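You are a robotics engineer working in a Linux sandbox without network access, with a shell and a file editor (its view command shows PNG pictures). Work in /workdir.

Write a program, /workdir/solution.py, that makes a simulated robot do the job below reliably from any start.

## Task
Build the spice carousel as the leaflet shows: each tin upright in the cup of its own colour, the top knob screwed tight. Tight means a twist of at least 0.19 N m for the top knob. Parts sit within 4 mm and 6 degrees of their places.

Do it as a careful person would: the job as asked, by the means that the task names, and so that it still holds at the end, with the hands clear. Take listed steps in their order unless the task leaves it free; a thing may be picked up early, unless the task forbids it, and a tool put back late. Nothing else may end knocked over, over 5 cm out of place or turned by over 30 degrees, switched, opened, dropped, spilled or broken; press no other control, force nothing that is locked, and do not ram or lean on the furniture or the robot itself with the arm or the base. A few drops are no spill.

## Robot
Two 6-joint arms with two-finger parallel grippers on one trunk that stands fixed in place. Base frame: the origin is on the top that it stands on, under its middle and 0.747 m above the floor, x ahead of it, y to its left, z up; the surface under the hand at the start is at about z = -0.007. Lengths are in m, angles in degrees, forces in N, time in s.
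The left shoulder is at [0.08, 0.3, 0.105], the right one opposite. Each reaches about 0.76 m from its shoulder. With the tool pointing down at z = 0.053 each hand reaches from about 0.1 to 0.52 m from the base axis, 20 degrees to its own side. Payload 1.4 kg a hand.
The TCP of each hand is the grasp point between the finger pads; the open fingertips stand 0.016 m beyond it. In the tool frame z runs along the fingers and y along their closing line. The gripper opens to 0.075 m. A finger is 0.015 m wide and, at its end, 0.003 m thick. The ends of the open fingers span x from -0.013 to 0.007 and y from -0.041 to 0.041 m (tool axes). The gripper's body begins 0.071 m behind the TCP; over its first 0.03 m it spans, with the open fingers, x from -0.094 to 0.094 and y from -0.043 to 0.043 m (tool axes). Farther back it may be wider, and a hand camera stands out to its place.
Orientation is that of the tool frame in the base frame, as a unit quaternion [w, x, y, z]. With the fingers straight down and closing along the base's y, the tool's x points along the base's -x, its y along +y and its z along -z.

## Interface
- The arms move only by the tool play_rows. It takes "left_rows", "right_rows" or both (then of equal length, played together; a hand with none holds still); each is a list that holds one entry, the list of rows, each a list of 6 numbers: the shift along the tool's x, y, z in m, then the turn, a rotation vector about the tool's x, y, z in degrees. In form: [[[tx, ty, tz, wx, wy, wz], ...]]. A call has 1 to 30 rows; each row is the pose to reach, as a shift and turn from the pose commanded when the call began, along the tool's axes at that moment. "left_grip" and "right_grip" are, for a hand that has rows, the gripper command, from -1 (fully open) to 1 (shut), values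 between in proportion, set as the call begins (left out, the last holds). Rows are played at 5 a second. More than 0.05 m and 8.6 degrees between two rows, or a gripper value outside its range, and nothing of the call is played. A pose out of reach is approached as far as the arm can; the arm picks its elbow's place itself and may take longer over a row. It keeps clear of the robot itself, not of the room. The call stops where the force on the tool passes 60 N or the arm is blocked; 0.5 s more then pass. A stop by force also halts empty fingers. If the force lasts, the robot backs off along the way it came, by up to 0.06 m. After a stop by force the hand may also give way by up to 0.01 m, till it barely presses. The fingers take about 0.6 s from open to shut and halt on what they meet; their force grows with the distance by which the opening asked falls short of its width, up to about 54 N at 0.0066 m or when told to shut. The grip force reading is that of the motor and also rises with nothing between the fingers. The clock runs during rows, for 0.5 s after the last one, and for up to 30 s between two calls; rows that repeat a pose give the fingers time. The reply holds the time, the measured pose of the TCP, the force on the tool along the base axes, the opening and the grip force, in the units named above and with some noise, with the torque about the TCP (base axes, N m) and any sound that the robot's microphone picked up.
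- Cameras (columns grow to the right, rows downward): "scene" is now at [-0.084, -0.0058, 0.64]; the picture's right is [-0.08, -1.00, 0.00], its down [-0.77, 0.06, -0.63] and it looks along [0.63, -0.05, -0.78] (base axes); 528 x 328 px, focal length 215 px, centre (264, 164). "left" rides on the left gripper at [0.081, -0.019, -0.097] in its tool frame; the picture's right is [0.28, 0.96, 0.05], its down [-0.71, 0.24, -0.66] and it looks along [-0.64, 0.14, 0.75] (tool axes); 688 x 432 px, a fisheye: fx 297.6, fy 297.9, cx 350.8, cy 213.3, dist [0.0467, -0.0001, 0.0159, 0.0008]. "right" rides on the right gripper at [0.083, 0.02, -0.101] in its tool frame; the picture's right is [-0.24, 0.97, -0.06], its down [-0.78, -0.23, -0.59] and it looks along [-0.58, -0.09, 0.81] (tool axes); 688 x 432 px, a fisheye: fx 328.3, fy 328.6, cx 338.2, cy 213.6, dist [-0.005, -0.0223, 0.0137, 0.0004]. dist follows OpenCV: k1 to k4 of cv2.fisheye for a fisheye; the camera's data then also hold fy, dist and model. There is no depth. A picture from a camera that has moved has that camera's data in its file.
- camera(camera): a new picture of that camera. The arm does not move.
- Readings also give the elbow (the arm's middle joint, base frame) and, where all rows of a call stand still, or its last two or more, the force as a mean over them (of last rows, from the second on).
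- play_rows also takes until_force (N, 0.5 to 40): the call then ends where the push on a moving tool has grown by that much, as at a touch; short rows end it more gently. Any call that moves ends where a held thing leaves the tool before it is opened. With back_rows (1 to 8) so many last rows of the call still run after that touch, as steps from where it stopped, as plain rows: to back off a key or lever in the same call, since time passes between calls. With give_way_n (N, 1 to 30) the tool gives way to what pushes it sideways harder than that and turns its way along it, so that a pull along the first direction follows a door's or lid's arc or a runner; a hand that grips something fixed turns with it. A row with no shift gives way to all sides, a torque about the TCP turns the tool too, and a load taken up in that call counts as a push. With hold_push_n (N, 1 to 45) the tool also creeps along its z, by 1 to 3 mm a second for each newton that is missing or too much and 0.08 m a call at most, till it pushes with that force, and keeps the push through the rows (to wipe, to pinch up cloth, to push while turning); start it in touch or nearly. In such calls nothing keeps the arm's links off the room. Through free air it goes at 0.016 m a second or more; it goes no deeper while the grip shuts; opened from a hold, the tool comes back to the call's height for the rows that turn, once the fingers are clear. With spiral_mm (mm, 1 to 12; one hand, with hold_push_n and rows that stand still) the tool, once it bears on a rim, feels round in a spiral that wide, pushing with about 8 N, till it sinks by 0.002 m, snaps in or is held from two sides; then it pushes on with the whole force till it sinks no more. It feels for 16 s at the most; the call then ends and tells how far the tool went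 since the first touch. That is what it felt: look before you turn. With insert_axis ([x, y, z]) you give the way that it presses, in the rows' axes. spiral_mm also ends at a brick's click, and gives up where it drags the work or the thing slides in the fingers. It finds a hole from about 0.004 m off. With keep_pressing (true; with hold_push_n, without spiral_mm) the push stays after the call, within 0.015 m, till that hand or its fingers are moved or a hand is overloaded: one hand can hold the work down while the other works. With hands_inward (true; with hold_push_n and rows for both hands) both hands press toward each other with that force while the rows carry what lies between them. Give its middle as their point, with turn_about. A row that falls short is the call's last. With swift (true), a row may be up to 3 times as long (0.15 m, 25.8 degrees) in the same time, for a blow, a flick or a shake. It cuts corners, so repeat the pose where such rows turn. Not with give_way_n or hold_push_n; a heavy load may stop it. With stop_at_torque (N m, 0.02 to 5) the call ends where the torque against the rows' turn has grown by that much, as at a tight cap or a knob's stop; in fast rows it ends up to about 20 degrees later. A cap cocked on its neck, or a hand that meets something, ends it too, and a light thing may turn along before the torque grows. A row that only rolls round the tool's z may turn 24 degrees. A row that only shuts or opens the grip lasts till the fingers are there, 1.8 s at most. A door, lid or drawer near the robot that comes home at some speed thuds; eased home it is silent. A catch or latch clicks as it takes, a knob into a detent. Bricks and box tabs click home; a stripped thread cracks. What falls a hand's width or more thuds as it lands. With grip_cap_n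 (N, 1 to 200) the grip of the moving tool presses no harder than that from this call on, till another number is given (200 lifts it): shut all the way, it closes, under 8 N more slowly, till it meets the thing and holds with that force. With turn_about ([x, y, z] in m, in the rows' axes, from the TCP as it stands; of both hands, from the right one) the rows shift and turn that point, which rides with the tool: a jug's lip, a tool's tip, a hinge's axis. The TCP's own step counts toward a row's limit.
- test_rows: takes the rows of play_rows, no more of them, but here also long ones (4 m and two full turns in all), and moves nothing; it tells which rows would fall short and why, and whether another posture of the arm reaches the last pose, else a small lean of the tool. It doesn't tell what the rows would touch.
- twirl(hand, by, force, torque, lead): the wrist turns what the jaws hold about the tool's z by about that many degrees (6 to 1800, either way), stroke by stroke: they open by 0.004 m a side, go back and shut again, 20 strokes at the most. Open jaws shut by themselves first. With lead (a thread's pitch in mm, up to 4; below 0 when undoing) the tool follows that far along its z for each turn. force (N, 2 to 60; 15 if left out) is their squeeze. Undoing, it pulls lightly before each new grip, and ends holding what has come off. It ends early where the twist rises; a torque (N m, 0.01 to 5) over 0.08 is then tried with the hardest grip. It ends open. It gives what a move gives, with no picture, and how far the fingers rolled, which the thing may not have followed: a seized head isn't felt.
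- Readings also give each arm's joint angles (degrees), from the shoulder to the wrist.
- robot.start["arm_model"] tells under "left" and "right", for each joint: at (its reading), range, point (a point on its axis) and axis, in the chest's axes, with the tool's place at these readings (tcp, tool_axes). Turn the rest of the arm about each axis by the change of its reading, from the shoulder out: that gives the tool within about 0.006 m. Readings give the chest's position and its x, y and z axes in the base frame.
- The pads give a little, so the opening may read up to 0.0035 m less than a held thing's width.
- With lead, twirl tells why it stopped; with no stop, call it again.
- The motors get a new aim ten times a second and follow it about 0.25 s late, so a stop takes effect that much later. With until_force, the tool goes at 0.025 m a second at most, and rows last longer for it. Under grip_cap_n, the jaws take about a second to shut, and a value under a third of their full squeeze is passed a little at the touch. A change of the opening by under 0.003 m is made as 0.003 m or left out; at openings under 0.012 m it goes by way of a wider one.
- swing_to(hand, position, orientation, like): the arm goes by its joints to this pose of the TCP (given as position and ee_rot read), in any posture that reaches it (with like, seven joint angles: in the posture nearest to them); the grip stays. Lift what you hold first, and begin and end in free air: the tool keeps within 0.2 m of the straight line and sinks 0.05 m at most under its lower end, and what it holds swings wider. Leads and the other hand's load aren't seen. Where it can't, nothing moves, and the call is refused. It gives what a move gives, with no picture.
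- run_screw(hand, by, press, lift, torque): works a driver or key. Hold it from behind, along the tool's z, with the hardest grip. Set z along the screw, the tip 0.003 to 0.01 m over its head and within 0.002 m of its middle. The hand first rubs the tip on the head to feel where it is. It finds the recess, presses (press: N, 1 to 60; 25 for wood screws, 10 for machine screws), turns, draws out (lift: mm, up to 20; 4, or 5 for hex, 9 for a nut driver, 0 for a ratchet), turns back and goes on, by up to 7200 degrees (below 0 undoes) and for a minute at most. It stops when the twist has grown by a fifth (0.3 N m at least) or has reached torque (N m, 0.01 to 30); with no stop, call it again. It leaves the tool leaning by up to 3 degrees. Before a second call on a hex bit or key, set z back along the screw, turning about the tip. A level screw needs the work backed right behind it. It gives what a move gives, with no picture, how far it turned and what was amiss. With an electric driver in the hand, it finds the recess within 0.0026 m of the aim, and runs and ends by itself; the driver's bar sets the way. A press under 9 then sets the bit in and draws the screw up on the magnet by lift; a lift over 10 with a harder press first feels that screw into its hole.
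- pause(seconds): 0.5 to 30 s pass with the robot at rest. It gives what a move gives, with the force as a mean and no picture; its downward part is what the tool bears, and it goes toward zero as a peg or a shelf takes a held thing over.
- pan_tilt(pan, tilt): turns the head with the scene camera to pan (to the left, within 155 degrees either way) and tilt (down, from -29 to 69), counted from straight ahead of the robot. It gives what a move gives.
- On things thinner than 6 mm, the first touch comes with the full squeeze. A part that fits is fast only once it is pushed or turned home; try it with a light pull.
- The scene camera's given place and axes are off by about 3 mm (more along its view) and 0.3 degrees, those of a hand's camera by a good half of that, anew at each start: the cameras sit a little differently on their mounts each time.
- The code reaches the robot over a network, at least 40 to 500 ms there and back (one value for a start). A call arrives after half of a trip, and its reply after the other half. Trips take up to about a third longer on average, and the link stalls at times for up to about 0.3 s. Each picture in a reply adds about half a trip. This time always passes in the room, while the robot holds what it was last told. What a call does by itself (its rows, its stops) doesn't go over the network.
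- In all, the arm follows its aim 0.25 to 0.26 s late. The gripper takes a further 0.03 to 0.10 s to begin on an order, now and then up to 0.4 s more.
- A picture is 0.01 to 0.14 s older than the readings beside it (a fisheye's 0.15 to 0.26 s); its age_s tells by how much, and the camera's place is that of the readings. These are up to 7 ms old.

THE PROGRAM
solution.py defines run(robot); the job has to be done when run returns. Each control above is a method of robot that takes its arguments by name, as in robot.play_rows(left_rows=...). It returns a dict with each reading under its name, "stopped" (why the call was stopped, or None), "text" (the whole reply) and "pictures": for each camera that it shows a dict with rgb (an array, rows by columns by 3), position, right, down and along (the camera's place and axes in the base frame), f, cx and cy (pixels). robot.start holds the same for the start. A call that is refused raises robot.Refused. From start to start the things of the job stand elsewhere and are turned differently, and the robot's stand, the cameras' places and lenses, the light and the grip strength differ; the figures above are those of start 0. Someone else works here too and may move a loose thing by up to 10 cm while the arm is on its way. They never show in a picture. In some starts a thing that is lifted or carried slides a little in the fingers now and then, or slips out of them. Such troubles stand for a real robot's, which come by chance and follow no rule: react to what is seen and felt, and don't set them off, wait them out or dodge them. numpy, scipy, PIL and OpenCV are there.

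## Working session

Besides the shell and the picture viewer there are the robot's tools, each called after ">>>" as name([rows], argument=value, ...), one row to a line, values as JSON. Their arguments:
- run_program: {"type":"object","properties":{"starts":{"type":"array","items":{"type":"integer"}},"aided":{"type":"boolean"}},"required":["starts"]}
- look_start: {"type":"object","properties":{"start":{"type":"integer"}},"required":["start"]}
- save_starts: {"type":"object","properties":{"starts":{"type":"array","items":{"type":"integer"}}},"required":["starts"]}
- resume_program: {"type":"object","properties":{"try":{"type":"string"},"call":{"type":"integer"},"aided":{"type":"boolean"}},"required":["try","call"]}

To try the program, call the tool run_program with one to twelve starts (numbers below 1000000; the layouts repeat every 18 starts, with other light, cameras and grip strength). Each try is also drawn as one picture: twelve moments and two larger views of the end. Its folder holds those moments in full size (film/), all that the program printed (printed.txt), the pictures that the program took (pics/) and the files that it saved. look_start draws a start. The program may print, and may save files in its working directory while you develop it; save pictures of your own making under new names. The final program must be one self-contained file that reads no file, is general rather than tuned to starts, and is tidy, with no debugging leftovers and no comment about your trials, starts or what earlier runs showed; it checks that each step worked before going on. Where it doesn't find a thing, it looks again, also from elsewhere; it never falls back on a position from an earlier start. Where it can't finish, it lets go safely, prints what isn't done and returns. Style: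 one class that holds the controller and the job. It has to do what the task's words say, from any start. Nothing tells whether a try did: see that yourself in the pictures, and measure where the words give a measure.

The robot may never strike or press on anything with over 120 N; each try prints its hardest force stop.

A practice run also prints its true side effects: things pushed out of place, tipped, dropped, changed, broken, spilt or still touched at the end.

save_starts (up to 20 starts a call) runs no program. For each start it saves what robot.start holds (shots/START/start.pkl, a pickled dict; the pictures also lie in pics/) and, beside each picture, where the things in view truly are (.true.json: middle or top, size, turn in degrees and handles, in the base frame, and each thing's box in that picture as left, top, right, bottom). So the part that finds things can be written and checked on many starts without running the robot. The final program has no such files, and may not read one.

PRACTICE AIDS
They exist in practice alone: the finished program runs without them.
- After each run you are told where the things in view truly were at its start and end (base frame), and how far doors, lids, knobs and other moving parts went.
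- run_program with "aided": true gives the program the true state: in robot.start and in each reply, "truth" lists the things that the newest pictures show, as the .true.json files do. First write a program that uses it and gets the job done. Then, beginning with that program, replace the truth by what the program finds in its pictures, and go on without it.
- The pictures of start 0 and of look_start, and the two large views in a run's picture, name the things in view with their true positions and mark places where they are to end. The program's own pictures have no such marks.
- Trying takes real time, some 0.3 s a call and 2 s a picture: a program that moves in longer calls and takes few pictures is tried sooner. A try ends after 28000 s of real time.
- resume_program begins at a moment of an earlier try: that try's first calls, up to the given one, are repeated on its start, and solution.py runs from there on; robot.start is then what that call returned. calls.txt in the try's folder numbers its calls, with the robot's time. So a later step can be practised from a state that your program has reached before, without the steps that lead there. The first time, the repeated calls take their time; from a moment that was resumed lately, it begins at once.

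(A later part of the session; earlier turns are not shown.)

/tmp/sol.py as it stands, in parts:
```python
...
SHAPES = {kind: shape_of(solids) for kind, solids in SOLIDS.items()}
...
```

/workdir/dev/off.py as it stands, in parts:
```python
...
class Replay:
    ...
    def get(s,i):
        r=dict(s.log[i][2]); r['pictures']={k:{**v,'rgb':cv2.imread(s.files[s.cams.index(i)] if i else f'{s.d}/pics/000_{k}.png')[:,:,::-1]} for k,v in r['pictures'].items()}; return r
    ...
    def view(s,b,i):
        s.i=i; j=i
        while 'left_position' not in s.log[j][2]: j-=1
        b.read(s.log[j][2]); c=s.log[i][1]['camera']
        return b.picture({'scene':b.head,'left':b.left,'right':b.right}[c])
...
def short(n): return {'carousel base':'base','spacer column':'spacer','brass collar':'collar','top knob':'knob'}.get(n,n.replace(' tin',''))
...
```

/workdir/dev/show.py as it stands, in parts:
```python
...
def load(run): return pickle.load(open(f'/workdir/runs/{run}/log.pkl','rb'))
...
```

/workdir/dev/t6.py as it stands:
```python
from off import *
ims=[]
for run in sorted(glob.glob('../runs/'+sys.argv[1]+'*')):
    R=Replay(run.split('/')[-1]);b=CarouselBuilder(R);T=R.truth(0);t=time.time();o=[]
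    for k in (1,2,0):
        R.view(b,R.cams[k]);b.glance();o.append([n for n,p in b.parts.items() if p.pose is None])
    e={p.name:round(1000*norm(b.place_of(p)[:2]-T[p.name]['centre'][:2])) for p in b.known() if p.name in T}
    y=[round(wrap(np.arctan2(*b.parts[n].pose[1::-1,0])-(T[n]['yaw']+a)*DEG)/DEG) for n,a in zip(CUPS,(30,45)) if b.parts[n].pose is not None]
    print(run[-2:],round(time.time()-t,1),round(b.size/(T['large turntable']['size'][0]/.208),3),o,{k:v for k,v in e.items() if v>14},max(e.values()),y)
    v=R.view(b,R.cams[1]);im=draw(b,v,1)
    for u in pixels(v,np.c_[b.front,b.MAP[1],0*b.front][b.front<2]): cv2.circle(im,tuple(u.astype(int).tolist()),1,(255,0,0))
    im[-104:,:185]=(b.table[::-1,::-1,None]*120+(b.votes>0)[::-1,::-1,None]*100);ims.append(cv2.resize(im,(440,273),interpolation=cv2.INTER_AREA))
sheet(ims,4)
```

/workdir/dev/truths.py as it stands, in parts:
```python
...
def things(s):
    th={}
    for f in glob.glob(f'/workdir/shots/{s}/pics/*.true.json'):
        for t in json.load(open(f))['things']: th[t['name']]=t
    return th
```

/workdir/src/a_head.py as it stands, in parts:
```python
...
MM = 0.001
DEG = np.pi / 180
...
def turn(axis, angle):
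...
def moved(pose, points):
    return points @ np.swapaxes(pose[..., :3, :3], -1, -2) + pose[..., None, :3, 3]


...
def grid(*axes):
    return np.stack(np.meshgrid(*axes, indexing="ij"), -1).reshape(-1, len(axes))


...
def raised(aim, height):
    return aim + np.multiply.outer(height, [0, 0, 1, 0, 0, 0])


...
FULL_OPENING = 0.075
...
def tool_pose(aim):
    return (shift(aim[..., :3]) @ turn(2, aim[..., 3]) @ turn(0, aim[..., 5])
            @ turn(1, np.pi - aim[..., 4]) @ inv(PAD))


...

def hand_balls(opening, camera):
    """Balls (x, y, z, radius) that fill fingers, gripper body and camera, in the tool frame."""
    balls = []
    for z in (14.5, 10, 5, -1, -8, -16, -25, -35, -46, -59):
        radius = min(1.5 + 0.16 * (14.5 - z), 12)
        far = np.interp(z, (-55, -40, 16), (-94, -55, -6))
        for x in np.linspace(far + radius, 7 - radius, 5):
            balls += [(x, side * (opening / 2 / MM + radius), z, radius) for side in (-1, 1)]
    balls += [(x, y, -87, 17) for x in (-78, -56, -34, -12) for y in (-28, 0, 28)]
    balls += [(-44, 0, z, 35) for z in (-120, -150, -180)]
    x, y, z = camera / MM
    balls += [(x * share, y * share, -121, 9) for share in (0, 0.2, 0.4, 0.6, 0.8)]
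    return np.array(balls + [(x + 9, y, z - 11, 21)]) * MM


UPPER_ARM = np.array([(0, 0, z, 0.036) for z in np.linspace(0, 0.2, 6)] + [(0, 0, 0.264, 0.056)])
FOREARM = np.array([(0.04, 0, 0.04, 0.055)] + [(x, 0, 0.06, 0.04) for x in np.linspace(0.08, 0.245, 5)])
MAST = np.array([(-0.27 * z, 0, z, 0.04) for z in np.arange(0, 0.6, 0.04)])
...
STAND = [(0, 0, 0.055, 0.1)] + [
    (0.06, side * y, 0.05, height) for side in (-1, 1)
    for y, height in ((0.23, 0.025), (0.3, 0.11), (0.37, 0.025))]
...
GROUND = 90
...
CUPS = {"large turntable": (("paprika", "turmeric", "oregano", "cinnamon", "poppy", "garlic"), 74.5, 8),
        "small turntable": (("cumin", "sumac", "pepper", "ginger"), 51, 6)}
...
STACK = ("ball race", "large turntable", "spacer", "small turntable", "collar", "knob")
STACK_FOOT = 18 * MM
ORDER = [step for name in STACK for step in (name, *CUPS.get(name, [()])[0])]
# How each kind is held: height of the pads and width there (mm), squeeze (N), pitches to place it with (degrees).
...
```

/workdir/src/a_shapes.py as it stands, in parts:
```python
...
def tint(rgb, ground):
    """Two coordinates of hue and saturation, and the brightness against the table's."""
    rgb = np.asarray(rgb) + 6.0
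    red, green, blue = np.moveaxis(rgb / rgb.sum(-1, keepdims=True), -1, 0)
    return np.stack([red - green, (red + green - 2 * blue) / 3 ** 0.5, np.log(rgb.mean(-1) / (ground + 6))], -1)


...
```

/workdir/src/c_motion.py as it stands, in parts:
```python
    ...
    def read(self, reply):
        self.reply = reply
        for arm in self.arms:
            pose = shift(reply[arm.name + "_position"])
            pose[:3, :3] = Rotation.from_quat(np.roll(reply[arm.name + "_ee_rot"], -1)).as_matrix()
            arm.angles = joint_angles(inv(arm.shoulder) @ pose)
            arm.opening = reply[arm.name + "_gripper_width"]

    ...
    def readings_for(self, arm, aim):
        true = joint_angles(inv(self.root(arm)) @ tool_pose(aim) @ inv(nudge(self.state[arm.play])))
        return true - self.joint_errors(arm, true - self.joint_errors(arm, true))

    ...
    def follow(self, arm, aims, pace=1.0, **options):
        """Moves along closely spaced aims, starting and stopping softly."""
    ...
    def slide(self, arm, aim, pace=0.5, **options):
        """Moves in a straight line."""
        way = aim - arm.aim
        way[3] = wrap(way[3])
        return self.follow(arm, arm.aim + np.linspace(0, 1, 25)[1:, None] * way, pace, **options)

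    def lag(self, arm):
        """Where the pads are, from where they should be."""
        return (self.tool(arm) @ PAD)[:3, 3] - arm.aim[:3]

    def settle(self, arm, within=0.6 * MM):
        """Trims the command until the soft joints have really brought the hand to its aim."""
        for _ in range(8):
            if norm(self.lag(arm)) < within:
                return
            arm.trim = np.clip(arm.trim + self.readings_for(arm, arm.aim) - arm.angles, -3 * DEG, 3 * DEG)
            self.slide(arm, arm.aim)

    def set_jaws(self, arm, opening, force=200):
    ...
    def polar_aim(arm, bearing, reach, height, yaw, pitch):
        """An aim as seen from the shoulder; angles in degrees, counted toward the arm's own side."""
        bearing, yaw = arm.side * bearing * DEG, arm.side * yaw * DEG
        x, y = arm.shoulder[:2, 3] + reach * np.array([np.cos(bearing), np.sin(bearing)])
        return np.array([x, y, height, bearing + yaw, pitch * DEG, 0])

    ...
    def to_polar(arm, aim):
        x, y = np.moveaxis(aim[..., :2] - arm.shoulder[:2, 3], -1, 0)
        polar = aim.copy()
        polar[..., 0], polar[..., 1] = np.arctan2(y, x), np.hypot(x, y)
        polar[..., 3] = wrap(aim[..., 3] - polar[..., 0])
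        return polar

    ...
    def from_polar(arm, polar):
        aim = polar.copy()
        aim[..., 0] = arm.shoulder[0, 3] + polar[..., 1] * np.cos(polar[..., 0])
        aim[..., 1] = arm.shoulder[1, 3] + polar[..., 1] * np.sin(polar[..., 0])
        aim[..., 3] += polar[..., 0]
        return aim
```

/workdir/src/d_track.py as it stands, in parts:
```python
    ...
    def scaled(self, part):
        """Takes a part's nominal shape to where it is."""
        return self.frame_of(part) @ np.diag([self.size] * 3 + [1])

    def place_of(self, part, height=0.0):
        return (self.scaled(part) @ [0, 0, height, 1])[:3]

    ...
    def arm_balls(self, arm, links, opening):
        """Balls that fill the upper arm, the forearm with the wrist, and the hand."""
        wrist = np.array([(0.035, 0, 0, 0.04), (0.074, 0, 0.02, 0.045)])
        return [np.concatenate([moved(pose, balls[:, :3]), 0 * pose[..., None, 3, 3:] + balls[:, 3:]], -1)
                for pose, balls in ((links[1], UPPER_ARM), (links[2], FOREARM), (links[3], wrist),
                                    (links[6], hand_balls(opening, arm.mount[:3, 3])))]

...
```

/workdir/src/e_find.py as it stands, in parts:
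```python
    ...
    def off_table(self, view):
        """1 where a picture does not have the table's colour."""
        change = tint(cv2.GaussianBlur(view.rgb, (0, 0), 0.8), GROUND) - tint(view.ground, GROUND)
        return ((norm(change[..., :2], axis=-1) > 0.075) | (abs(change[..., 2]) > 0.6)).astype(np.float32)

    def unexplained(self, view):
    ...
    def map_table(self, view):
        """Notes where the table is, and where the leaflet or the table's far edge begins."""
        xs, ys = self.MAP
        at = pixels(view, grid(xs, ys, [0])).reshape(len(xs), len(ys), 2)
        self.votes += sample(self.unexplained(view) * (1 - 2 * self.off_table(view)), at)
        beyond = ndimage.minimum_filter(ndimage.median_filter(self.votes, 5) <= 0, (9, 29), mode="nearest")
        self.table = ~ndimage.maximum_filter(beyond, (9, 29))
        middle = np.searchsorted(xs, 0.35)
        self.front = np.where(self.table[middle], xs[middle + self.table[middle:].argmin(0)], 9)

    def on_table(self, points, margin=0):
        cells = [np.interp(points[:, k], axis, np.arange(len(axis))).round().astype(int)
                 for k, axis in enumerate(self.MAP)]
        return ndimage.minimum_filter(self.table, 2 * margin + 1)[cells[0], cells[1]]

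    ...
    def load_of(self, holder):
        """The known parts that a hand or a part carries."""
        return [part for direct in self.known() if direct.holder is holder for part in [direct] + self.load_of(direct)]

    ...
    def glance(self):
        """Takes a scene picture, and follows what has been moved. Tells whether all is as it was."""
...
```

View /workdir/start0/pics/000_scene.png

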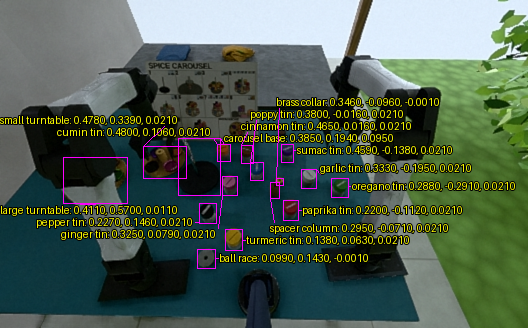

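```bash
cd /workdir && cat dev/show.py o.sh o2.sh; ls runs; ls runs/014_start36 runs/014_start36/film; cd dev && time python t6.py 014
```

```text
import pickle,cv2,numpy as np,sys
def load(run): return pickle.load(open(f'/workdir/runs/{run}/log.pkl','rb'))
def pics(run):
    st,log=load(run)
    return [(k['camera'],r['pictures'][k['camera']],r.get('truth'),last) for n,k,r,cmd,last in log if n=='camera']
def sheet(ims,cols,out='a'):
    h=max(i.shape[0] for i in ims);w=max(i.shape[1] for i in ims)
    ims=[cv2.copyMakeBorder(np.ascontiguousarray(i),0,h-i.shape[0],0,w-i.shape[1],cv2.BORDER_CONSTANT) for i in ims]
    while len(ims)%cols: ims.append(ims[0]*0)
    cv2.imwrite(f'/workdir/pics/{out}.png',np.vstack([np.hstack(ims[i:i+cols]) for i in range(0,len(ims),cols)])[:,:,::-1])
def gam(im,g=.6): return (255*(im/255.)**g).astype('u1')
r=${1:-$(ls /workdir/runs | tail -1)}; sed "s/  */ /g; s/None //; s/{}//; s/'left_mean force': \[[^]]*\],* *//; s/'right_mean force': \[[^]]*\],* *//; s/{}//" /workdir/runs/$r/out.txt | cut -c1-300
sh /workdir/o.sh | sed 's/^left \[[^]]*\]//; s/ t [0-9.]* //; s/\] \[[^]]*\] tilt/] tilt/; s/,//g' | awk '/^ (top|car|ball|large)/{printf "%s",$0;next}{printf "\n%s",$0}' | cut -c1-300
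002_start1
003_start0
005_start19
005_start37
006_start37
007_start20
008_start20
009_start20
010_start20
011_start20
012_start20
013_start20
014_start36
014_start38
014_start39
014_start40
014_start41
014_start42
014_start43
014_start44
014_start45
014_start46
014_start47
014_start48
runs/014_start36:
calls.txt
film
film.png
log.pkl
out.txt
pics
printed.txt
solution.py

runs/014_start36/film:
00_0s.png
01_10s.png
02_22s.png
03_24s.png
04_27s.png
05_37s.png
06_43s.png
07_53s.png
08_61s.png
09_69s.png
10_85s.png
11_89s.png
36 2.0 0.983 [['large turntable'], ['large turntable'], ['large turntable']] {} 8 [-1]
38 2.2 0.994 [['ball race', 'large turntable'], ['ball race', 'large turntable'], ['large turntable']] {} 5 [-1]
39 2.1 0.993 [['cinnamon', 'garlic', 'large turntable', 'small turntable'], ['cinnamon', 'garlic', 'large turntable', 'small turntable'], ['garlic', 'large turntable']] {} 4 [-1]
40 1.9 0.996 [['large turntable'], ['large turntable'], ['large turntable']] {} 7 [-1]
41 2.1 0.998 [['turmeric'], ['turmeric'], ['turmeric']] {} 3 [0, 0]
42 1.9 1.001 [['large turntable'], ['large turntable'], ['large turntable']] {} 3 [-1]
43 2.1 1.011 [['large turntable'], ['large turntable'], ['large turntable']] {} 12 [0]
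44 2.1 1.005 [['large turntable', 'collar'], ['large turntable'], ['large turntable']] {} 9 [-1]
45 2.2 1.022 [['cinnamon', 'ball race', 'large turntable', 'small turntable'], ['cinnamon', 'ball race', 'large turntable', 'small turntable'], ['ball race', 'large turntable', 'small turntable']] {'oregano': 17, 'cinnamon': 19, 'poppy': 16, 'garlic': 15, 'sumac': 15, 'collar': 18} 19 []
46 2.2 0.993 [['sumac'], ['sumac'], ['sumac']] {} 12 [0, -1]
47 1.9 0.989 [['large turntable'], ['large turntable'], ['large turntable']] {} 5 [-1]
48 1.9 1.001 [['large turntable'], ['large turntable'], ['large turntable']] {} 4 [-1]
real	0m25.836s
user	0m32.803s
sys	0m1.590s
```

View /workdir/pics/a.png

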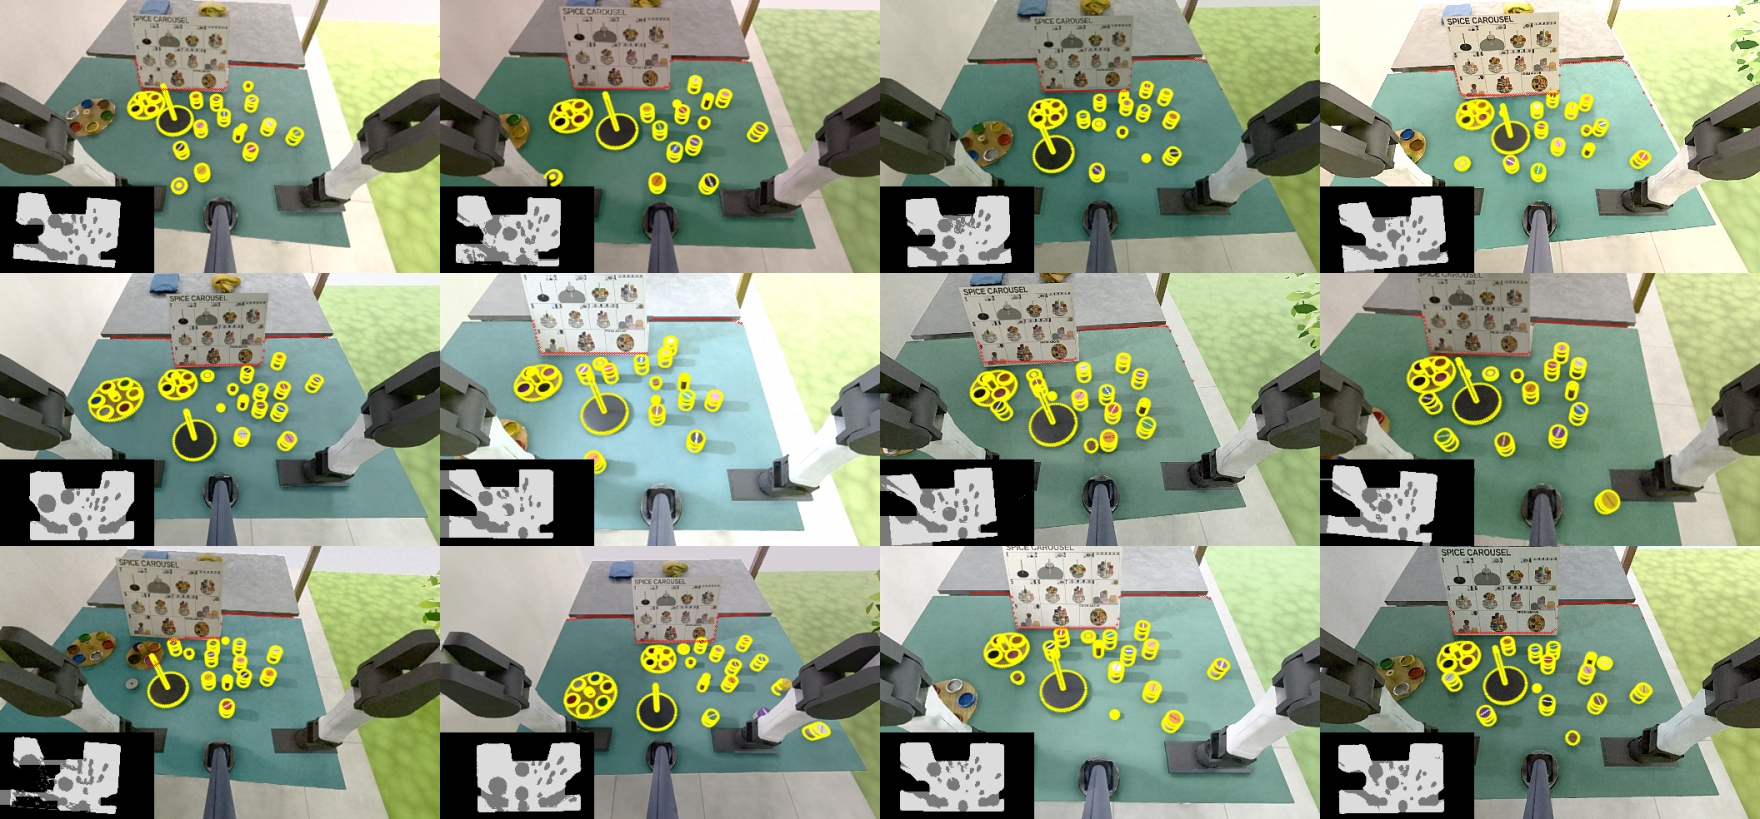

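View /workdir/runs/014_start43/film.png

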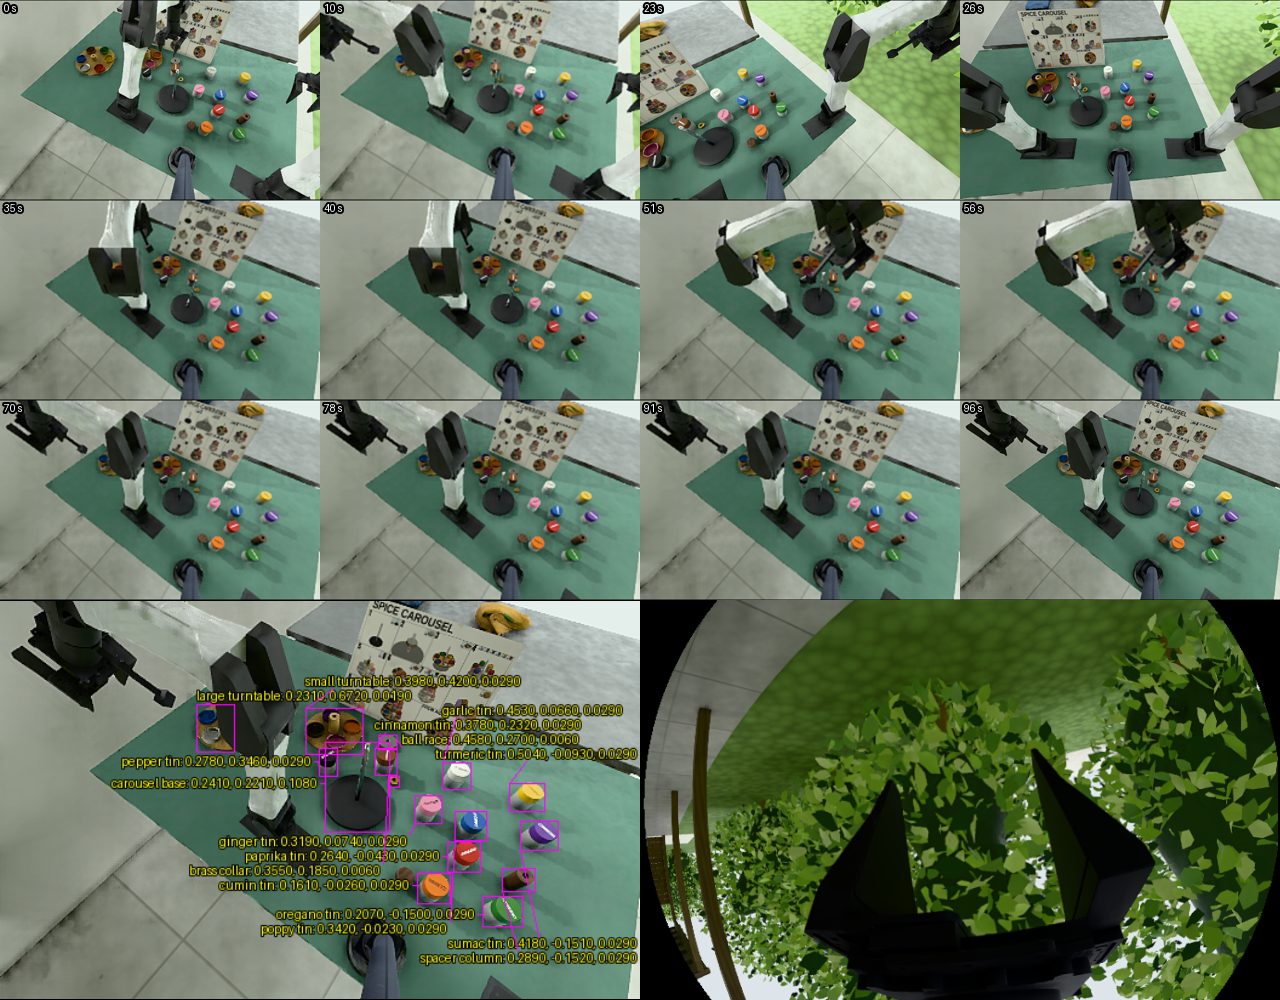

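```bash
cd /workdir && cat dev/truths.py; cat dev/reach.py | head -40; python - <<'E'
import json,glob
for s in range(18):
    T={}
    for f in glob.glob(f'shots/{s}/pics/*.true.json'):
        d=json.load(open(f))
        d=d if isinstance(d,list) else d.get('things',d)
        for t in d: T[t['name']]=t
    if s==0: print(T['leaflet'] if 'leaflet' in T else list(T.values())[0])
    print(s,' '.join(f"{n.split()[0][:4]}({t['centre'][0]*100:.0f},{t['centre'][1]*100:.0f})" for n,t in T.items()))
E
```

```text
import json,glob
def things(s):
    th={}
    for f in glob.glob(f'/workdir/shots/{s}/pics/*.true.json'):
        for t in json.load(open(f))['things']: th[t['name']]=t
    return th
from base1 import *
d=pickle.load(open('/workdir/shots/0/start.pkl','rb'))
for h in SIDE:
    a=joints(d,h);p,R=fk(h,a);print(p,d[h+'_position'],ik(h,p,R)-a, np.abs(R-qR(d[h+'_ee_rot'])).max())
for z in (.02,.21,.27):
  for r in (.19,.25,.33,.45,.55):
    print('z',z,'r',r,'  pitch ranges per rel. yaw')
    out=''
    for yaw in (0,30,60,90,110,130,150,180):
        ok=[p for p in range(-90,91,2) if margin('left',[.06+r,.3,z],ori(yaw,p))>2]
        seg=[];
        for p in ok:
            if seg and seg[-1][1]==p-2: seg[-1][1]=p
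            else: seg.append([p,p])
        out+=f' {yaw}:{seg}'
    print(out)
{'name': 'carousel base', 'centre': [0.385, 0.194, 0.095], 'size': [0.149, 0.149, 0.203], 'yaw': -108.0, 'tilt': 0, 'foot_top_z': [-0.007, 0.197], 'box': [-14, -57, 337, 345]}
0 caro(38,19) ball(10,14) papr(22,-11) turm(14,6) oreg(29,-29) cinn(46,2) popp(38,-2) garl(33,-20) larg(41,57) cumi(48,11) suma(46,-14) pepp(23,15) ging(32,8) smal(48,34) spac(30,-7) bras(35,-10)
1 caro(28,17) ball(47,22) papr(43,-2) turm(26,-5) oreg(49,-6) cinn(39,-10) popp(29,-25) garl(15,22) larg(16,55) cumi(53,-26) suma(31,-38) pepp(49,8) ging(14,13) smal(43,36) spac(20,-15) bras(36,4)
2 caro(33,16) papr(39,-8) turm(40,5) oreg(31,0) cinn(31,-36) popp(22,-5) garl(56,-15) larg(30,61) cumi(11,1) suma(25,-12) pepp(11,-15) ging(47,-26) smal(40,36) spac(46,-19) bras(46,-7) top(36,-17)
3 caro(23,17) ball(36,1) papr(53,-20) turm(49,-28) oreg(37,7) cinn(46,0) popp(40,-18) garl(16,-45) larg(27,44) cumi(37,-28) suma(14,1) pepp(21,-25) ging(43,-11) smal(42,22) spac(49,-10) bras(21,-17)
4 caro(30,12) ball(19,28) papr(20,-36) turm(42,-13) oreg(15,0) cinn(33,-0) popp(34,-24) garl(43,1) larg(24,54) cumi(47,-20) suma(18,10) pepp(49,-6) ging(25,-7) smal(42,28) spac(24,-18) bras(43,16)
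5 caro(18,9) ball(48,6) papr(38,-25) turm(18,-47) oreg(37,-16) cinn(29,-15) popp(28,-22) garl(18,-8) larg(36,43) cumi(55,-27) suma(42,-40) pepp(47,-12) ging(16,-23) smal(44,18) spac(32,-9) bras(31,-0)
6 caro(29,18) ball(51,23) papr(44,18) turm(52,-2) oreg(32,-8) cinn(27,1) popp(48,7) garl(58,-4) larg(16,51) cumi(11,18) suma(44,27) pepp(18,-10) ging(32,-18) smal(42,44) spac(40,-8) bras(34,2)
7 caro(23,16) ball(46,27) papr(26,-4) turm(50,-9) oreg(21,-15) cinn(38,23) popp(34,-2) garl(45,7) larg(23,67) cumi(16,-3) suma(42,-15) pepp(28,35) ging(32,7) smal(40,42) spac(29,-15) bras(36,18)
8 caro(32,22) ball(45,19) papr(45,-4) turm(1,-16) oreg(18,28) cinn(16,11) popp(27,-11) garl(46,-13) larg(20,58) cumi(35,4) suma(19,-5) pepp(31,36) ging(53,-7) smal(45,40) spac(36,-10) bras(45,28)
9 caro(26,21) ball(28,36) papr(17,-3) turm(29,4) oreg(47,3) cinn(47,21) popp(48,-9) garl(43,-25) larg(49,62) cumi(31,-20) suma(41,4) pepp(30,-10) ging(38,-9) smal(45,35) spac(28,-3) bras(54,-3)
10 caro(17,2) ball(51,-11) papr(52,-42) turm(28,-52) oreg(13,-19) cinn(37,-33) popp(40,-45) garl(8,-56) larg(25,30) cumi(29,-29) pepp(51,-20) ging(46,-27) smal(45,1) spac(28,-18) bras(34,-21) top(41,-14)
11 caro(27,12) ball(51,4) papr(49,14) turm(25,-17) oreg(48,-4) cinn(52,-16) popp(40,-10) garl(33,-6) larg(21,49) cumi(15,-21) suma(34,-40) pepp(42,17) ging(43,-18) smal(45,34) spac(43,0) bras(19,-5)
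12 caro(29,13) ball(39,-25) papr(37,-3) turm(25,-34) oreg(43,-5) cinn(20,-19) popp(42,2) garl(29,31) larg(32,54) cumi(46,13) suma(16,17) pepp(20,-2) ging(32,-17) smal(42,33) spac(39,-19) bras(28,1)
13 caro(34,19) ball(22,28) papr(15,-27) turm(35,-10) oreg(44,-3) cinn(24,39) popp(27,2) garl(43,3) larg(48,53) cumi(36,1) suma(43,-12) pepp(49,14) ging(21,14) smal(46,32) spac(18,-2) bras(49,22)
14 caro(28,16) ball(10,17) papr(45,12) turm(22,-7) oreg(28,-19) cinn(10,8) popp(42,-17) garl(22,5) larg(22,49) cumi(34,-5) suma(40,25) pepp(45,5) ging(46,-3) smal(44,42) spac(26,29) bras(40,11)
15 caro(24,35) ball(41,18) papr(25,-8) turm(4,-13) oreg(39,-9) cinn(32,3) popp(21,19) garl(46,4) larg(38,57) cumi(46,-18) suma(23,-30) pepp(24,8) ging(38,-16) smal(46,31) spac(21,2) bras(40,10)
16 caro(31,18) ball(20,32) papr(46,4) turm(13,1) oreg(48,27) cinn(24,-0) popp(22,-22) garl(28,-12) larg(16,50) cumi(37,-28) suma(32,-2) pepp(46,14) ging(16,15) smal(38,41) spac(21,7) bras(48,-1)
17 caro(17,12) ball(46,7) papr(38,7) turm(26,-33) oreg(5,-15) cinn(26,-2) popp(51,-26) garl(30,-12) larg(21,51) cumi(40,-16) suma(18,-26) pepp(37,-7) ging(24,-10) smal(40,24) spac(19,-2) bras(53,-12)
```

```bash
cd /workdir && cat runs/013_start20/solution.py | tail -42; sh o.sh 013_start20 | tail -22 | cut -c1-220; python - <<'E'
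import sys; sys.path.insert(0,'dev')
from truths import *
import numpy as np
for s in range(36):
    T=things(s); b=np.array(T['carousel base']['centre'][:2]); R=T['large turntable']['size'][0]/2
    g=sorted((round(1000*(np.linalg.norm(np.array(t['centre'][:2])-b)-R-t['size'][0]/2)),n[:5]) for n,t in T.items() if n not in('carousel base','large turntable','leaflet','ball race'))
    print(s,[x for x in g if x[0]<16],end='; ')
E
```

```text
        p,R=s.cmd[h];pm,Rm=s.pose(h)
        std=set(s.r.start)|{'truth'}
        print(h,p.round(4),'err',((pm-p)*1000).round(1),Rot.from_matrix(Rm@R.T).as_rotvec(degrees=True).round(1),r['stopped'],'F',r[h+'_ft_force'],'T',r[h+'_torque'],'w',r[h+'_gripper_width'],r[h+'_gripper_force'],'t',r['time'],{k:v for k,v in r.items() if k not in std and 'joints allow' not in k})
    def move(s,h,p,R=None,v=.04,w=8,hold=0,**k):
        p0,R0=s.cmd[h]; p=np.array(p,float); R=R0 if R is None else R
        rv=Rot.from_matrix(R0.T@R).as_rotvec(degrees=True)
        n=int(max(1,np.ceil(np.linalg.norm(p-p0)/v),np.ceil(np.linalg.norm(rv)/w)))
        ts=[min(i+1,n)/n for i in range(n+hold)]
        poses=[(p0+(p-p0)*t,R0@Rot.from_rotvec(rv*t,degrees=True).as_matrix()) for t in ts]
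        m=min(margin(h,*x) for x in poses)
        if m<0: print('UNREACH',m,p); return
        return s.rows(h,poses,**k)
    def jmove(s,h,p,R,hold=0,**k):
        a0=ik(h,*s.cmd[h]);a1=ik(h,p,R)
        if margin(h,p,R)<0: print('UNREACH',p,a1); return
        for n in range(1,200):
            poses=[fk(h,a0+(a1-a0)*i/n) for i in range(n+1)]
            if all(np.linalg.norm(a[0]-b[0])<.045 and Rot.from_matrix(a[1].T@b[1]).magnitude()<np.radians(8) for a,b in zip(poses,poses[1:])): break
        return s.rows(h,poses[1:]+poses[-1:]*hold,**k)
    def cam(s,c): return s.call('camera',camera=c)
    def save(s): pickle.dump((s.r.start,s.log),open('log.pkl','wb'))
import sys
class X(B):
    def T(s,n):
        t=[t for t in s.last['truth'] if t['name'].startswith(n)][0]; return np.array(t['centre']),t
    def tell(s,n): t=s.T(n)[1]; print('   ',n,t['centre'],t['foot_top_z'],'tilt',t['tilt'],'yaw',t['yaw'])
    def rel(s,h,d,**k): return s.move(h,s.cmd[h][0]+np.array(d),**k)
    def servo(s,h,n,xy,it=3):
        for i in range(it):
            d=np.array(xy[:2])-s.T(n)[0][:2]
            if abs(d).max()<.0005: break
            s.rel(h,[*d,0],hold=1); s.tell(n)
PP= [[0.3248, 0.1626, 0.2212], [0.3275, 0.1654, 0.2216], [0.3312, 0.1655, 0.2208]]
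def run(robot):
  b=X(robot); o=sys.stdout; sys.stdout=open('out.txt','w'); h='left'
  try:
    b.rel(h,[0,0,0],grip=1)
    for d in [1.5]*9+[-1.5]*12:
        p,R=b.cmd[h]; b.rows(h,[(p,Rz(d)@R)]*2); b.tell('car')
    b.rel(h,[0,0,0],grip=-.5)
  finally:
    b.save(); sys.stdout.close(); sys.stdout=o
 car [0.325, 0.167, 0.096] [-0.008, 0.2] tilt 0 yaw -78.0
left [0.3293 0.1653 0.2172] err [ 0.3 0.5 -0.2] [-0.1 -0.1 0.7] F [-0.4, -0.8, -0.5] T [-0.01, -0.03, 0.19] w 0.0346 55.2 t 310.4 
 car [0.325, 0.167, 0.096] [-0.008, 0.2] tilt 0 yaw -78.0
left [0.3293 0.1653 0.2172] err [ 0.3 0.4 -0.2] [-0.2 -0.2 1. ] F [1.7, -1.0, -0.4] T [-0.09, 0.04, 0.12] w 0.0346 54.9 t 311.6 
 car [0.325, 0.167, 0.096] [-0.008, 0.2] tilt 0 yaw -78.0
left [0.3293 0.1653 0.2172] err [ 0.3 0.4 -0.2] [-0.2 -0.2 0.8] F [0.6, -0.5, -0.2] T [-0.08, 0.07, 0.16] w 0.0346 55.3 t 312.7 
 car [0.325, 0.167, 0.096] [-0.008, 0.2] tilt 0 yaw -78.0
left [0.3293 0.1653 0.2172] err [ 0.3 0.1 -0.3] [-0.2 -0.2 1.1] F [-0.4, 0.4, 0.3] T [-0.08, 0.07, 0.14] w 0.0346 55.0 t 313.8 
 car [0.325, 0.167, 0.096] [-0.008, 0.2] tilt 0 yaw -78.0
left [0.3293 0.1653 0.2172] err [ 0.3 0. -0.3] [-0.2 -0.2 1.1] F [0.3, 0.7, -0.1] T [-0.08, 0.03, 0.16] w 0.0346 55.1 t 314.9 
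 car [0.325, 0.167, 0.096] [-0.008, 0.2] tilt 0 yaw -78.0
left [0.3293 0.1653 0.2172] err [ 0.5 0.2 -0.3] [-0.2 -0.2 1. ] F [0.4, -0.2, -0.5] T [-0.11, 0.04, 0.1] w 0.0346 54.4 t 316.1 
 car [0.325, 0.167, 0.096] [-0.008, 0.2] tilt 0 yaw -78.0
left [0.3293 0.1653 0.2172] err [ 0.8 0.3 -0.3] [0.1 0.1 0.7] F [0.1, -0.1, 0.7] T [0.02, -0.01, 0.19] w 0.0344 55.2 t 317.2 
 car [0.325, 0.167, 0.096] [-0.008, 0.2] tilt 0 yaw -78.0
left [0.3293 0.1653 0.2172] err [ 0.7 0.6 -0.3] [-0.2 0.1 1.4] F [-1.5, -0.6, -0.3] T [0.1, -0.11, 0.32] w 0.0344 54.8 t 318.3 
 car [0.325, 0.167, 0.096] [-0.008, 0.2] tilt 0 yaw -78.0
left [0.3293 0.1653 0.2172] err [ 0.6 0.9 -0.4] [-0. 0.3 1.9] F [-0.9, -0.4, -0.1] T [0.09, -0.11, 0.39] w 0.0344 54.5 t 319.4 
 car [0.325, 0.167, 0.096] [-0.008, 0.2] tilt 0 yaw -79.0
left [0.3293 0.1653 0.2172] err [ 0.3 1. -0.3] [-0.1 0.3 2.1] F [-0.6, -1.1, -0.6] T [0.03, -0.01, 0.41] w 0.0344 55.3 t 320.5 
 car [0.324, 0.168, 0.096] [-0.008, 0.2] tilt 0 yaw -80.0
left [0.3293 0.1653 0.2172] err [ 0.5 0.4 -0.6] [ 0.1 -0.2 0.2] F [-0.2, 0.3, 1.0] T [0.03, 0.01, 0.02] w 0.0564 0.1 t 321.6 
0 [(-11, 'small'), (4, 'cumin'), (4, 'ginge')]; 1 [(8, 'garli')]; 2 [(6, 'turme')]; 3 []; 4 [(2, 'cinna'), (6, 'sumac')]; 5 []; 6 []; 7 [(-10, 'ginge'), (0, 'brass')]; 8 [(13, 'peppe')]; 9 []; 10 []; 11 []; 12 [(-1, 'brass'), (11, 'sumac')]; 13 [(8, 'small')]; 14 [(-8, 'garli'), (14, 'brass'), (15, 'space')]; 15 []; 16 []; 17 []; 18 [(-11, 'small'), (4, 'cumin'), (4, 'ginge')]; 19 [(8, 'garli')]; 20 [(6, 'turme')]; 21 []; 22 [(2, 'cinna'), (6, 'sumac')]; 23 []; 24 []; 25 [(-10, 'ginge'), (0, 'brass')]; 26 [(13, 'peppe')]; 27 []; 28 []; 29 []; 30 [(-1, 'brass'), (11, 'sumac')]; 31 [(8, 'small')]; 32 [(-8, 'garli'), (14, 'brass'), (15, 'space')]; 33 []; 34 []; 35 []; 
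```

```bash
cd /workdir && python - <<'E'
import re
def sub(f,a,b):
    s=open(f).read(); assert s.count(a)==1,(f,a,s.count(a)); open(f,'w').write(s.replace(a,b))
sub('src/a_head.py','''def hand_balls(''','''def holding(grip, point, yaw):
    """The aims with these yaws that hold a part upright on a point. A grip is an aim in the part's frame."""
    aims = np.tile(grip, np.shape(yaw) + (1,))
    aims[..., :3], aims[..., 3] = point + turn(2, yaw - grip[3])[..., :3, :3] @ grip[:3], yaw
    return aims


def hand_balls(''')
sub('src/a_head.py','''UPPER_ARM = np''','''FINGER_BALLS = slice(100)
UPPER_ARM = np''')
sub('src/a_head.py','''ORDER = [step for name in STACK for step in (name, *CUPS.get(name, [()])[0])]''','''# The leaflet's order. Tins go in by opposite pairs, which keeps their turntable level.
ORDER = ("ball race", "large turntable", "paprika", "cinnamon", "turmeric", "poppy", "oregano", "garlic",
         "spacer", "small turntable", "cumin", "pepper", "sumac", "ginger", "collar", "knob")''')
sub('src/c_motion.py','''    def settle(self, arm, within=0.6 * MM):
        """Trims the command until the soft joints have really brought the hand to its aim."""
        for _ in range(8):
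            if norm(self.lag(arm)) < within:
                return
            arm.trim = np.clip(arm.trim + self.readings_for(arm, arm.aim) - arm.angles, -3 * DEG, 3 * DEG)
            self.slide(arm, arm.aim)
''','''    def creep(self, arm, aim, heights, within):
        """Comes down over an aim by steps, and trims the command for what the soft joints fall short."""
        for step in range(len(heights) + 6):
            if step >= len(heights) and norm(self.lag(arm) * [1, 1, 0.6]) < within:
                return
            arm.trim = np.clip(arm.trim + 0.7 * (self.readings_for(arm, arm.aim) - arm.angles), -3 * DEG, 3 * DEG)
            self.slide(arm, raised(aim, heights[min(step, len(heights) - 1)]), 0.3)
''')
sub('src/e_find.py','''        """1 where a picture does not have the table's colour."""
        change = tint(cv2.GaussianBlur(view.rgb, (0, 0), 0.8), GROUND) - tint(view.ground, GROUND)
        return ((norm(change[..., :2], axis=-1) > 0.075) | (abs(change[..., 2]) > 0.6)).astype(np.float32)
''','''        """1 where a picture does not have the table's colour, which drifts slowly across it."""
        change = tint(cv2.GaussianBlur(view.rgb, (0, 0), 0.8), GROUND) - tint(view.ground, GROUND)
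        change = (change / [0.07, 0.07, 0.7]).astype(np.float32)
        coarse, drift = change[::6, ::6], 0
        for _ in range(6):
            table = (norm(coarse - drift, axis=-1, keepdims=True) < 0.7) * np.ones(3, np.float32)
            drift = cv2.GaussianBlur(coarse * table, (0, 0), 5) / (cv2.GaussianBlur(table, (0, 0), 5) + 0.02)
        return (norm(change - cv2.resize(drift, change.shape[1::-1]), axis=-1) > 1).astype(np.float32)
''')
sub('src/e_find.py','''        beyond = ndimage.minimum_filter(ndimage.median_filter(self.votes, 5) <= 0, (9, 29), mode="nearest")
        self.table = ~ndimage.maximum_filter(beyond, (9, 29))
''','''        beyond = ndimage.median_filter(self.votes - 0.1 * (xs[:, None] > 0.6), 5) < 0
        self.table = ~ndimage.maximum_filter(ndimage.minimum_filter(beyond, (25, 19), mode="nearest"), (25, 19))
''')
E
cat > src/f_plan.py <<'E'

    # ------------------------------------------------------------ planning

    def obstacles(self, without=None):
        """Upright cylinders (x, y, radius, foot, top) around the stand and the parts that are not held."""
        solids = [(x, y, radius, 0, top) for x, y, radius, top in STAND]
        for part in self.load_of(None):
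            pose = self.scaled(part)
            for x, y, radius, foot, top in SHAPES[part.kind].hull if part is not without else ():
                ends = moved(pose, np.array([(x, y, foot), (x, y, top)]))
                lean = radius * norm(pose[:2, 2])
                solids.append((*ends.mean(0)[:2], np.hypot(radius * self.size, norm(ends[0, :2] - ends[1, :2]) / 2),
                               ends[:, 2].min() - lean, ends[:, 2].max() + lean))
        return np.array(solids)

    def gap_to_leaflet(self, balls):
        """How far these balls are from the leaflet, which leans back, or from the table's far edge."""
        front = np.interp(balls[..., 1], self.MAP[1], ndimage.minimum_filter1d(self.front, 9))
        return (front + 0.45 * balls[..., 2] - balls[..., 0]) * 0.9 - balls[..., 3]

    def room(self, arm, aims, opening, solids):
        """For each aim, the least gap between the arm with its load and all else, and the joints' leeway."""
        angles = self.readings_for(arm, aims)
        leeway, gaps = self.leeway(arm, angles), np.full(len(aims), -1.0)
        reached = leeway > 0
        if not reached.any():
            return gaps, leeway
        links = self.links(arm, angles[reached])
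        upper, fore, wrist, hand = self.arm_balls(arm, links, opening)
        load = [np.insert(moved(links[6] @ part.pose, SHAPES[part.kind].shell * self.size), 3, 0, axis=-1)
                for part in self.load_of(arm)]
        hand = np.concatenate([hand] + load, 1)
        balls = np.concatenate([hand, wrist, fore, upper[:, 3:]], 1)
        out = np.hypot(balls[..., :1] - solids[:, 0], balls[..., 1:2] - solids[:, 1]) - solids[:, 2]
        up = np.maximum(balls[..., 2:3] - solids[:, 4], solids[:, 3] - balls[..., 2:3])
        gap = np.where((out > 0) & (up > 0), np.hypot(out, up), np.maximum(out, up)) - balls[..., 3:]
        straddled = norm(aims[reached, None, :2] - solids[:, :2], axis=-1) < 0.01
        gap[:, FINGER_BALLS] += straddled[:, None]
        floor = balls[..., 2] - balls[..., 3]
        floor[:, FINGER_BALLS] += 0.015
        gap = np.min([gap.min(2), floor + 0.003, self.gap_to_leaflet(balls)], 0).min(1)
        for others in (upper, MAST[None, :10]):
            apart = norm(hand[:, :, None, :3] - others[:, None, :, :3], axis=-1)
            gap = np.minimum(gap, (apart - hand[..., 3:] - others[:, None, :, 3]).min((1, 2)))
        gaps[reached] = gap
        return gaps, leeway

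    def ease(self, arm, aims, heights, opening, solids):
        """How well a hand can go up and down over each aim: 1 is with ease, below ENOUGH not at all."""
        gaps, leeway = self.room(arm, raised(aims, np.array(heights)[:, None]).reshape(-1, 6), opening, solids)
        ease = np.minimum(np.minimum(gaps / 0.016, leeway / (12 * DEG)), 1).reshape(len(heights), -1).min(0)
        return ease - 0.04 * self.to_polar(arm, aims)[:, 3] ** 2

    def best_aim(self, arm, part, grip, point, heights, solids=None):
        """The aim with which a hand best holds a part upright on a point, and its ease."""
        aims = holding(grip, point, self.YAWS)
        solids = self.obstacles(part) if solids is None else solids
        holder, part.holder = part.holder, None
        ease = self.ease(arm, aims, heights, self.width_of(part) + self.SLACK, solids)
        part.holder = holder
        return aims[ease.argmax()], ease.max()

    def route(self, arm, aim):
        """Closely spaced aims that lead a hand to this one, clear of everything. A load is carried low."""
        solids = self.obstacles()
        ends = np.array([arm.aim, aim])
        end_gaps, end_leeway = self.room(arm, ends, arm.opening, solids)
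        heights = (0.08, 0.13, 0.16, 0.2, 0.24, 0.28) if self.load_of(arm) else (0.26, 0.3, 0.22, 0.18, 0.14)
        random = np.random.default_rng(0)
        for attempt in range(700):
            corners = np.linspace(*self.to_polar(arm, ends), 3)[[0, 0, 1, 2, 2]]
            vias = corners[1:4]
            vias[:, 2] = max(*vias[:, 2], heights[attempt % len(heights)])
            scatter = min(attempt // len(heights) / 25, 1) * np.array([0.2, 0.06, 0.02, 0.5, 0.25, 0])
            vias += random.normal(size=(3, 6)) * scatter
            yaw = np.interp(vias[:, 2], (0.14, 0.21, 0.3), (110, 55, 35)) * DEG
            vias[:, 3] = np.clip(vias[:, 3], -yaw, yaw)
            vias[:, 4] = np.maximum(vias[:, 4], np.interp(vias[:, 2], (0.1, 0.14, 0.21, 0.33), (-50, 0, 22, 50)) * DEG)
            path = np.stack([np.interp(np.arange(-2, 51) / 12, range(5), column) for column in corners.T], 1)
            path = self.from_polar(arm, ndimage.uniform_filter1d(path, 5, axis=0, mode="nearest"))
            if self.leeway(arm, self.readings_for(arm, path)).min() < min(3 * DEG, 0.9 * end_leeway.min()):
                continue
            away = norm(path[:, None, :3] - ends[:, :3], axis=-1)
            wanted = np.minimum((np.maximum(end_gaps, -0.004) + 0.2 * away - 0.002).min(1), 0.022 - attempt * 1.5e-5)
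            if (self.room(arm, path, arm.opening, solids)[0] > wanted).all():
                return path[1:]
        raise RuntimeError("there is no free way for the %s hand" % arm.name)

    def travel(self, arm, aim):
        """Brings a hand to an aim with the other one parked, and looks round before it comes down."""
        self.park(self.right if arm is self.left else self.left)
        path = self.route(arm, aim)
        arm.parked, arm.trim = False, np.zeros(6)
        self.follow(arm, path[:38], 0.8 if self.load_of(arm) else 1)
        self.check_hold(arm)
        if not self.glance():
            raise RuntimeError("something has been moved")
        self.follow(arm, path[38:], 0.8)

    def park(self, arm):
        if not arm.parked:
            arm.trim = np.zeros(6)
            self.follow(arm, self.route(arm, self.polar_aim(arm, 128, 0.47, 0.24, 0, 45)))
            arm.parked = True

    def viewpoints(self, arm, point, distance):
        """Aims from which a hand's camera sees this point, well over the fingers, in the order of their yaw."""
        bearing = np.arctan2(*(point - arm.shoulder[:3, 3])[1::-1])
        aims = grid([0], [0], [0], bearing + np.arange(-75, 76, 15) * DEG, np.arange(0, 61, 10) * DEG, [0])
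        aims[:, :3] = point - (tool_pose(aims) @ arm.mount @ [0, -0.28 * distance, distance, 1])[:, :3]
        gaps, leeway = self.room(arm, aims, FULL_OPENING, self.obstacles())
        return aims[(gaps > 0.035) & (leeway > 6 * DEG)]

    def free_spots(self, part):
        """Places on the table where a part can be set down, the best first."""
        spots = grid(*[axis[::2] for axis in self.MAP], [0])
        spots = spots[self.on_table(spots, 7) & (spots[:, 0] > 0.1)]
        radius = SHAPES[part.kind].radius * self.size
        solids = np.vstack([self.obstacles(part), self.carousel()])
        gap = (norm(spots[:, None, :2] - solids[:, :2], axis=-1) - solids[:, 2]).min(1)
        gap = np.minimum(gap, self.gap_to_leaflet(np.insert(spots, 3, 0, axis=1))) - radius
        worth = np.minimum(gap, 0.06) - 0.03 * norm(spots - self.place_of(part), axis=1)
        return spots[np.argsort(-worth)][gap[np.argsort(-worth)] > 0.018]

    def carousel(self):
        """The cylinder that the large turntable fills with its tins."""
        return np.r_[self.place_of(self.base)[:2], self.size * np.array([SHAPES["large turntable"].radius, 0, 0.093])]
E
sed -n 1,60p src/b_init.py | grep -n "" | head -5; cd dev && time python t6.py 014
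```

```text
1:
2:
3:class CarouselBuilder:
4:    SIZE, LIFT = 0, 1  # in the state: the parts' common size; the height of the base frame over the table
5:    PLAY = spread(0.5, 0.5, 0.15, 0.2)  # what the model of an arm's errors leaves over
36 3.3 0.981 [[], [], []] {} 14 [1, -1]
38 4.0 0.994 [['ball race', 'large turntable'], ['ball race', 'large turntable'], ['large turntable']] {} 5 [-1]
39 3.4 0.998 [['garlic'], ['garlic'], ['garlic']] {} 6 [0, -1]
40 3.5 0.996 [['large turntable'], ['large turntable'], ['large turntable']] {} 7 [-1]
41 2.9 0.998 [['turmeric'], ['turmeric'], ['turmeric']] {} 3 [0, 0]
42 3.3 1.008 [['garlic', 'large turntable'], ['large turntable'], ['large turntable']] {} 4 [0]
43 3.1 1.011 [['large turntable'], ['large turntable'], ['large turntable']] {} 12 [0]
44 3.1 1.005 [['large turntable', 'collar'], ['large turntable'], ['large turntable']] {} 9 [-1]
45 3.4 1.025 [[], [], []] {'oregano': 15, 'cinnamon': 16, 'ball race': 15, 'large turntable': 25, 'small turntable': 19, 'collar': 16} 25 [0, -1]
46 3.9 0.993 [['sumac'], ['sumac'], ['sumac']] {} 12 [0, -1]
47 2.9 0.989 [['large turntable'], ['large turntable'], ['large turntable']] {} 5 [-1]
48 2.6 1.0 [[], [], []] {} 4 [-1, -1]
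real	0m41.073s
user	0m45.912s
sys	0m3.634s
```

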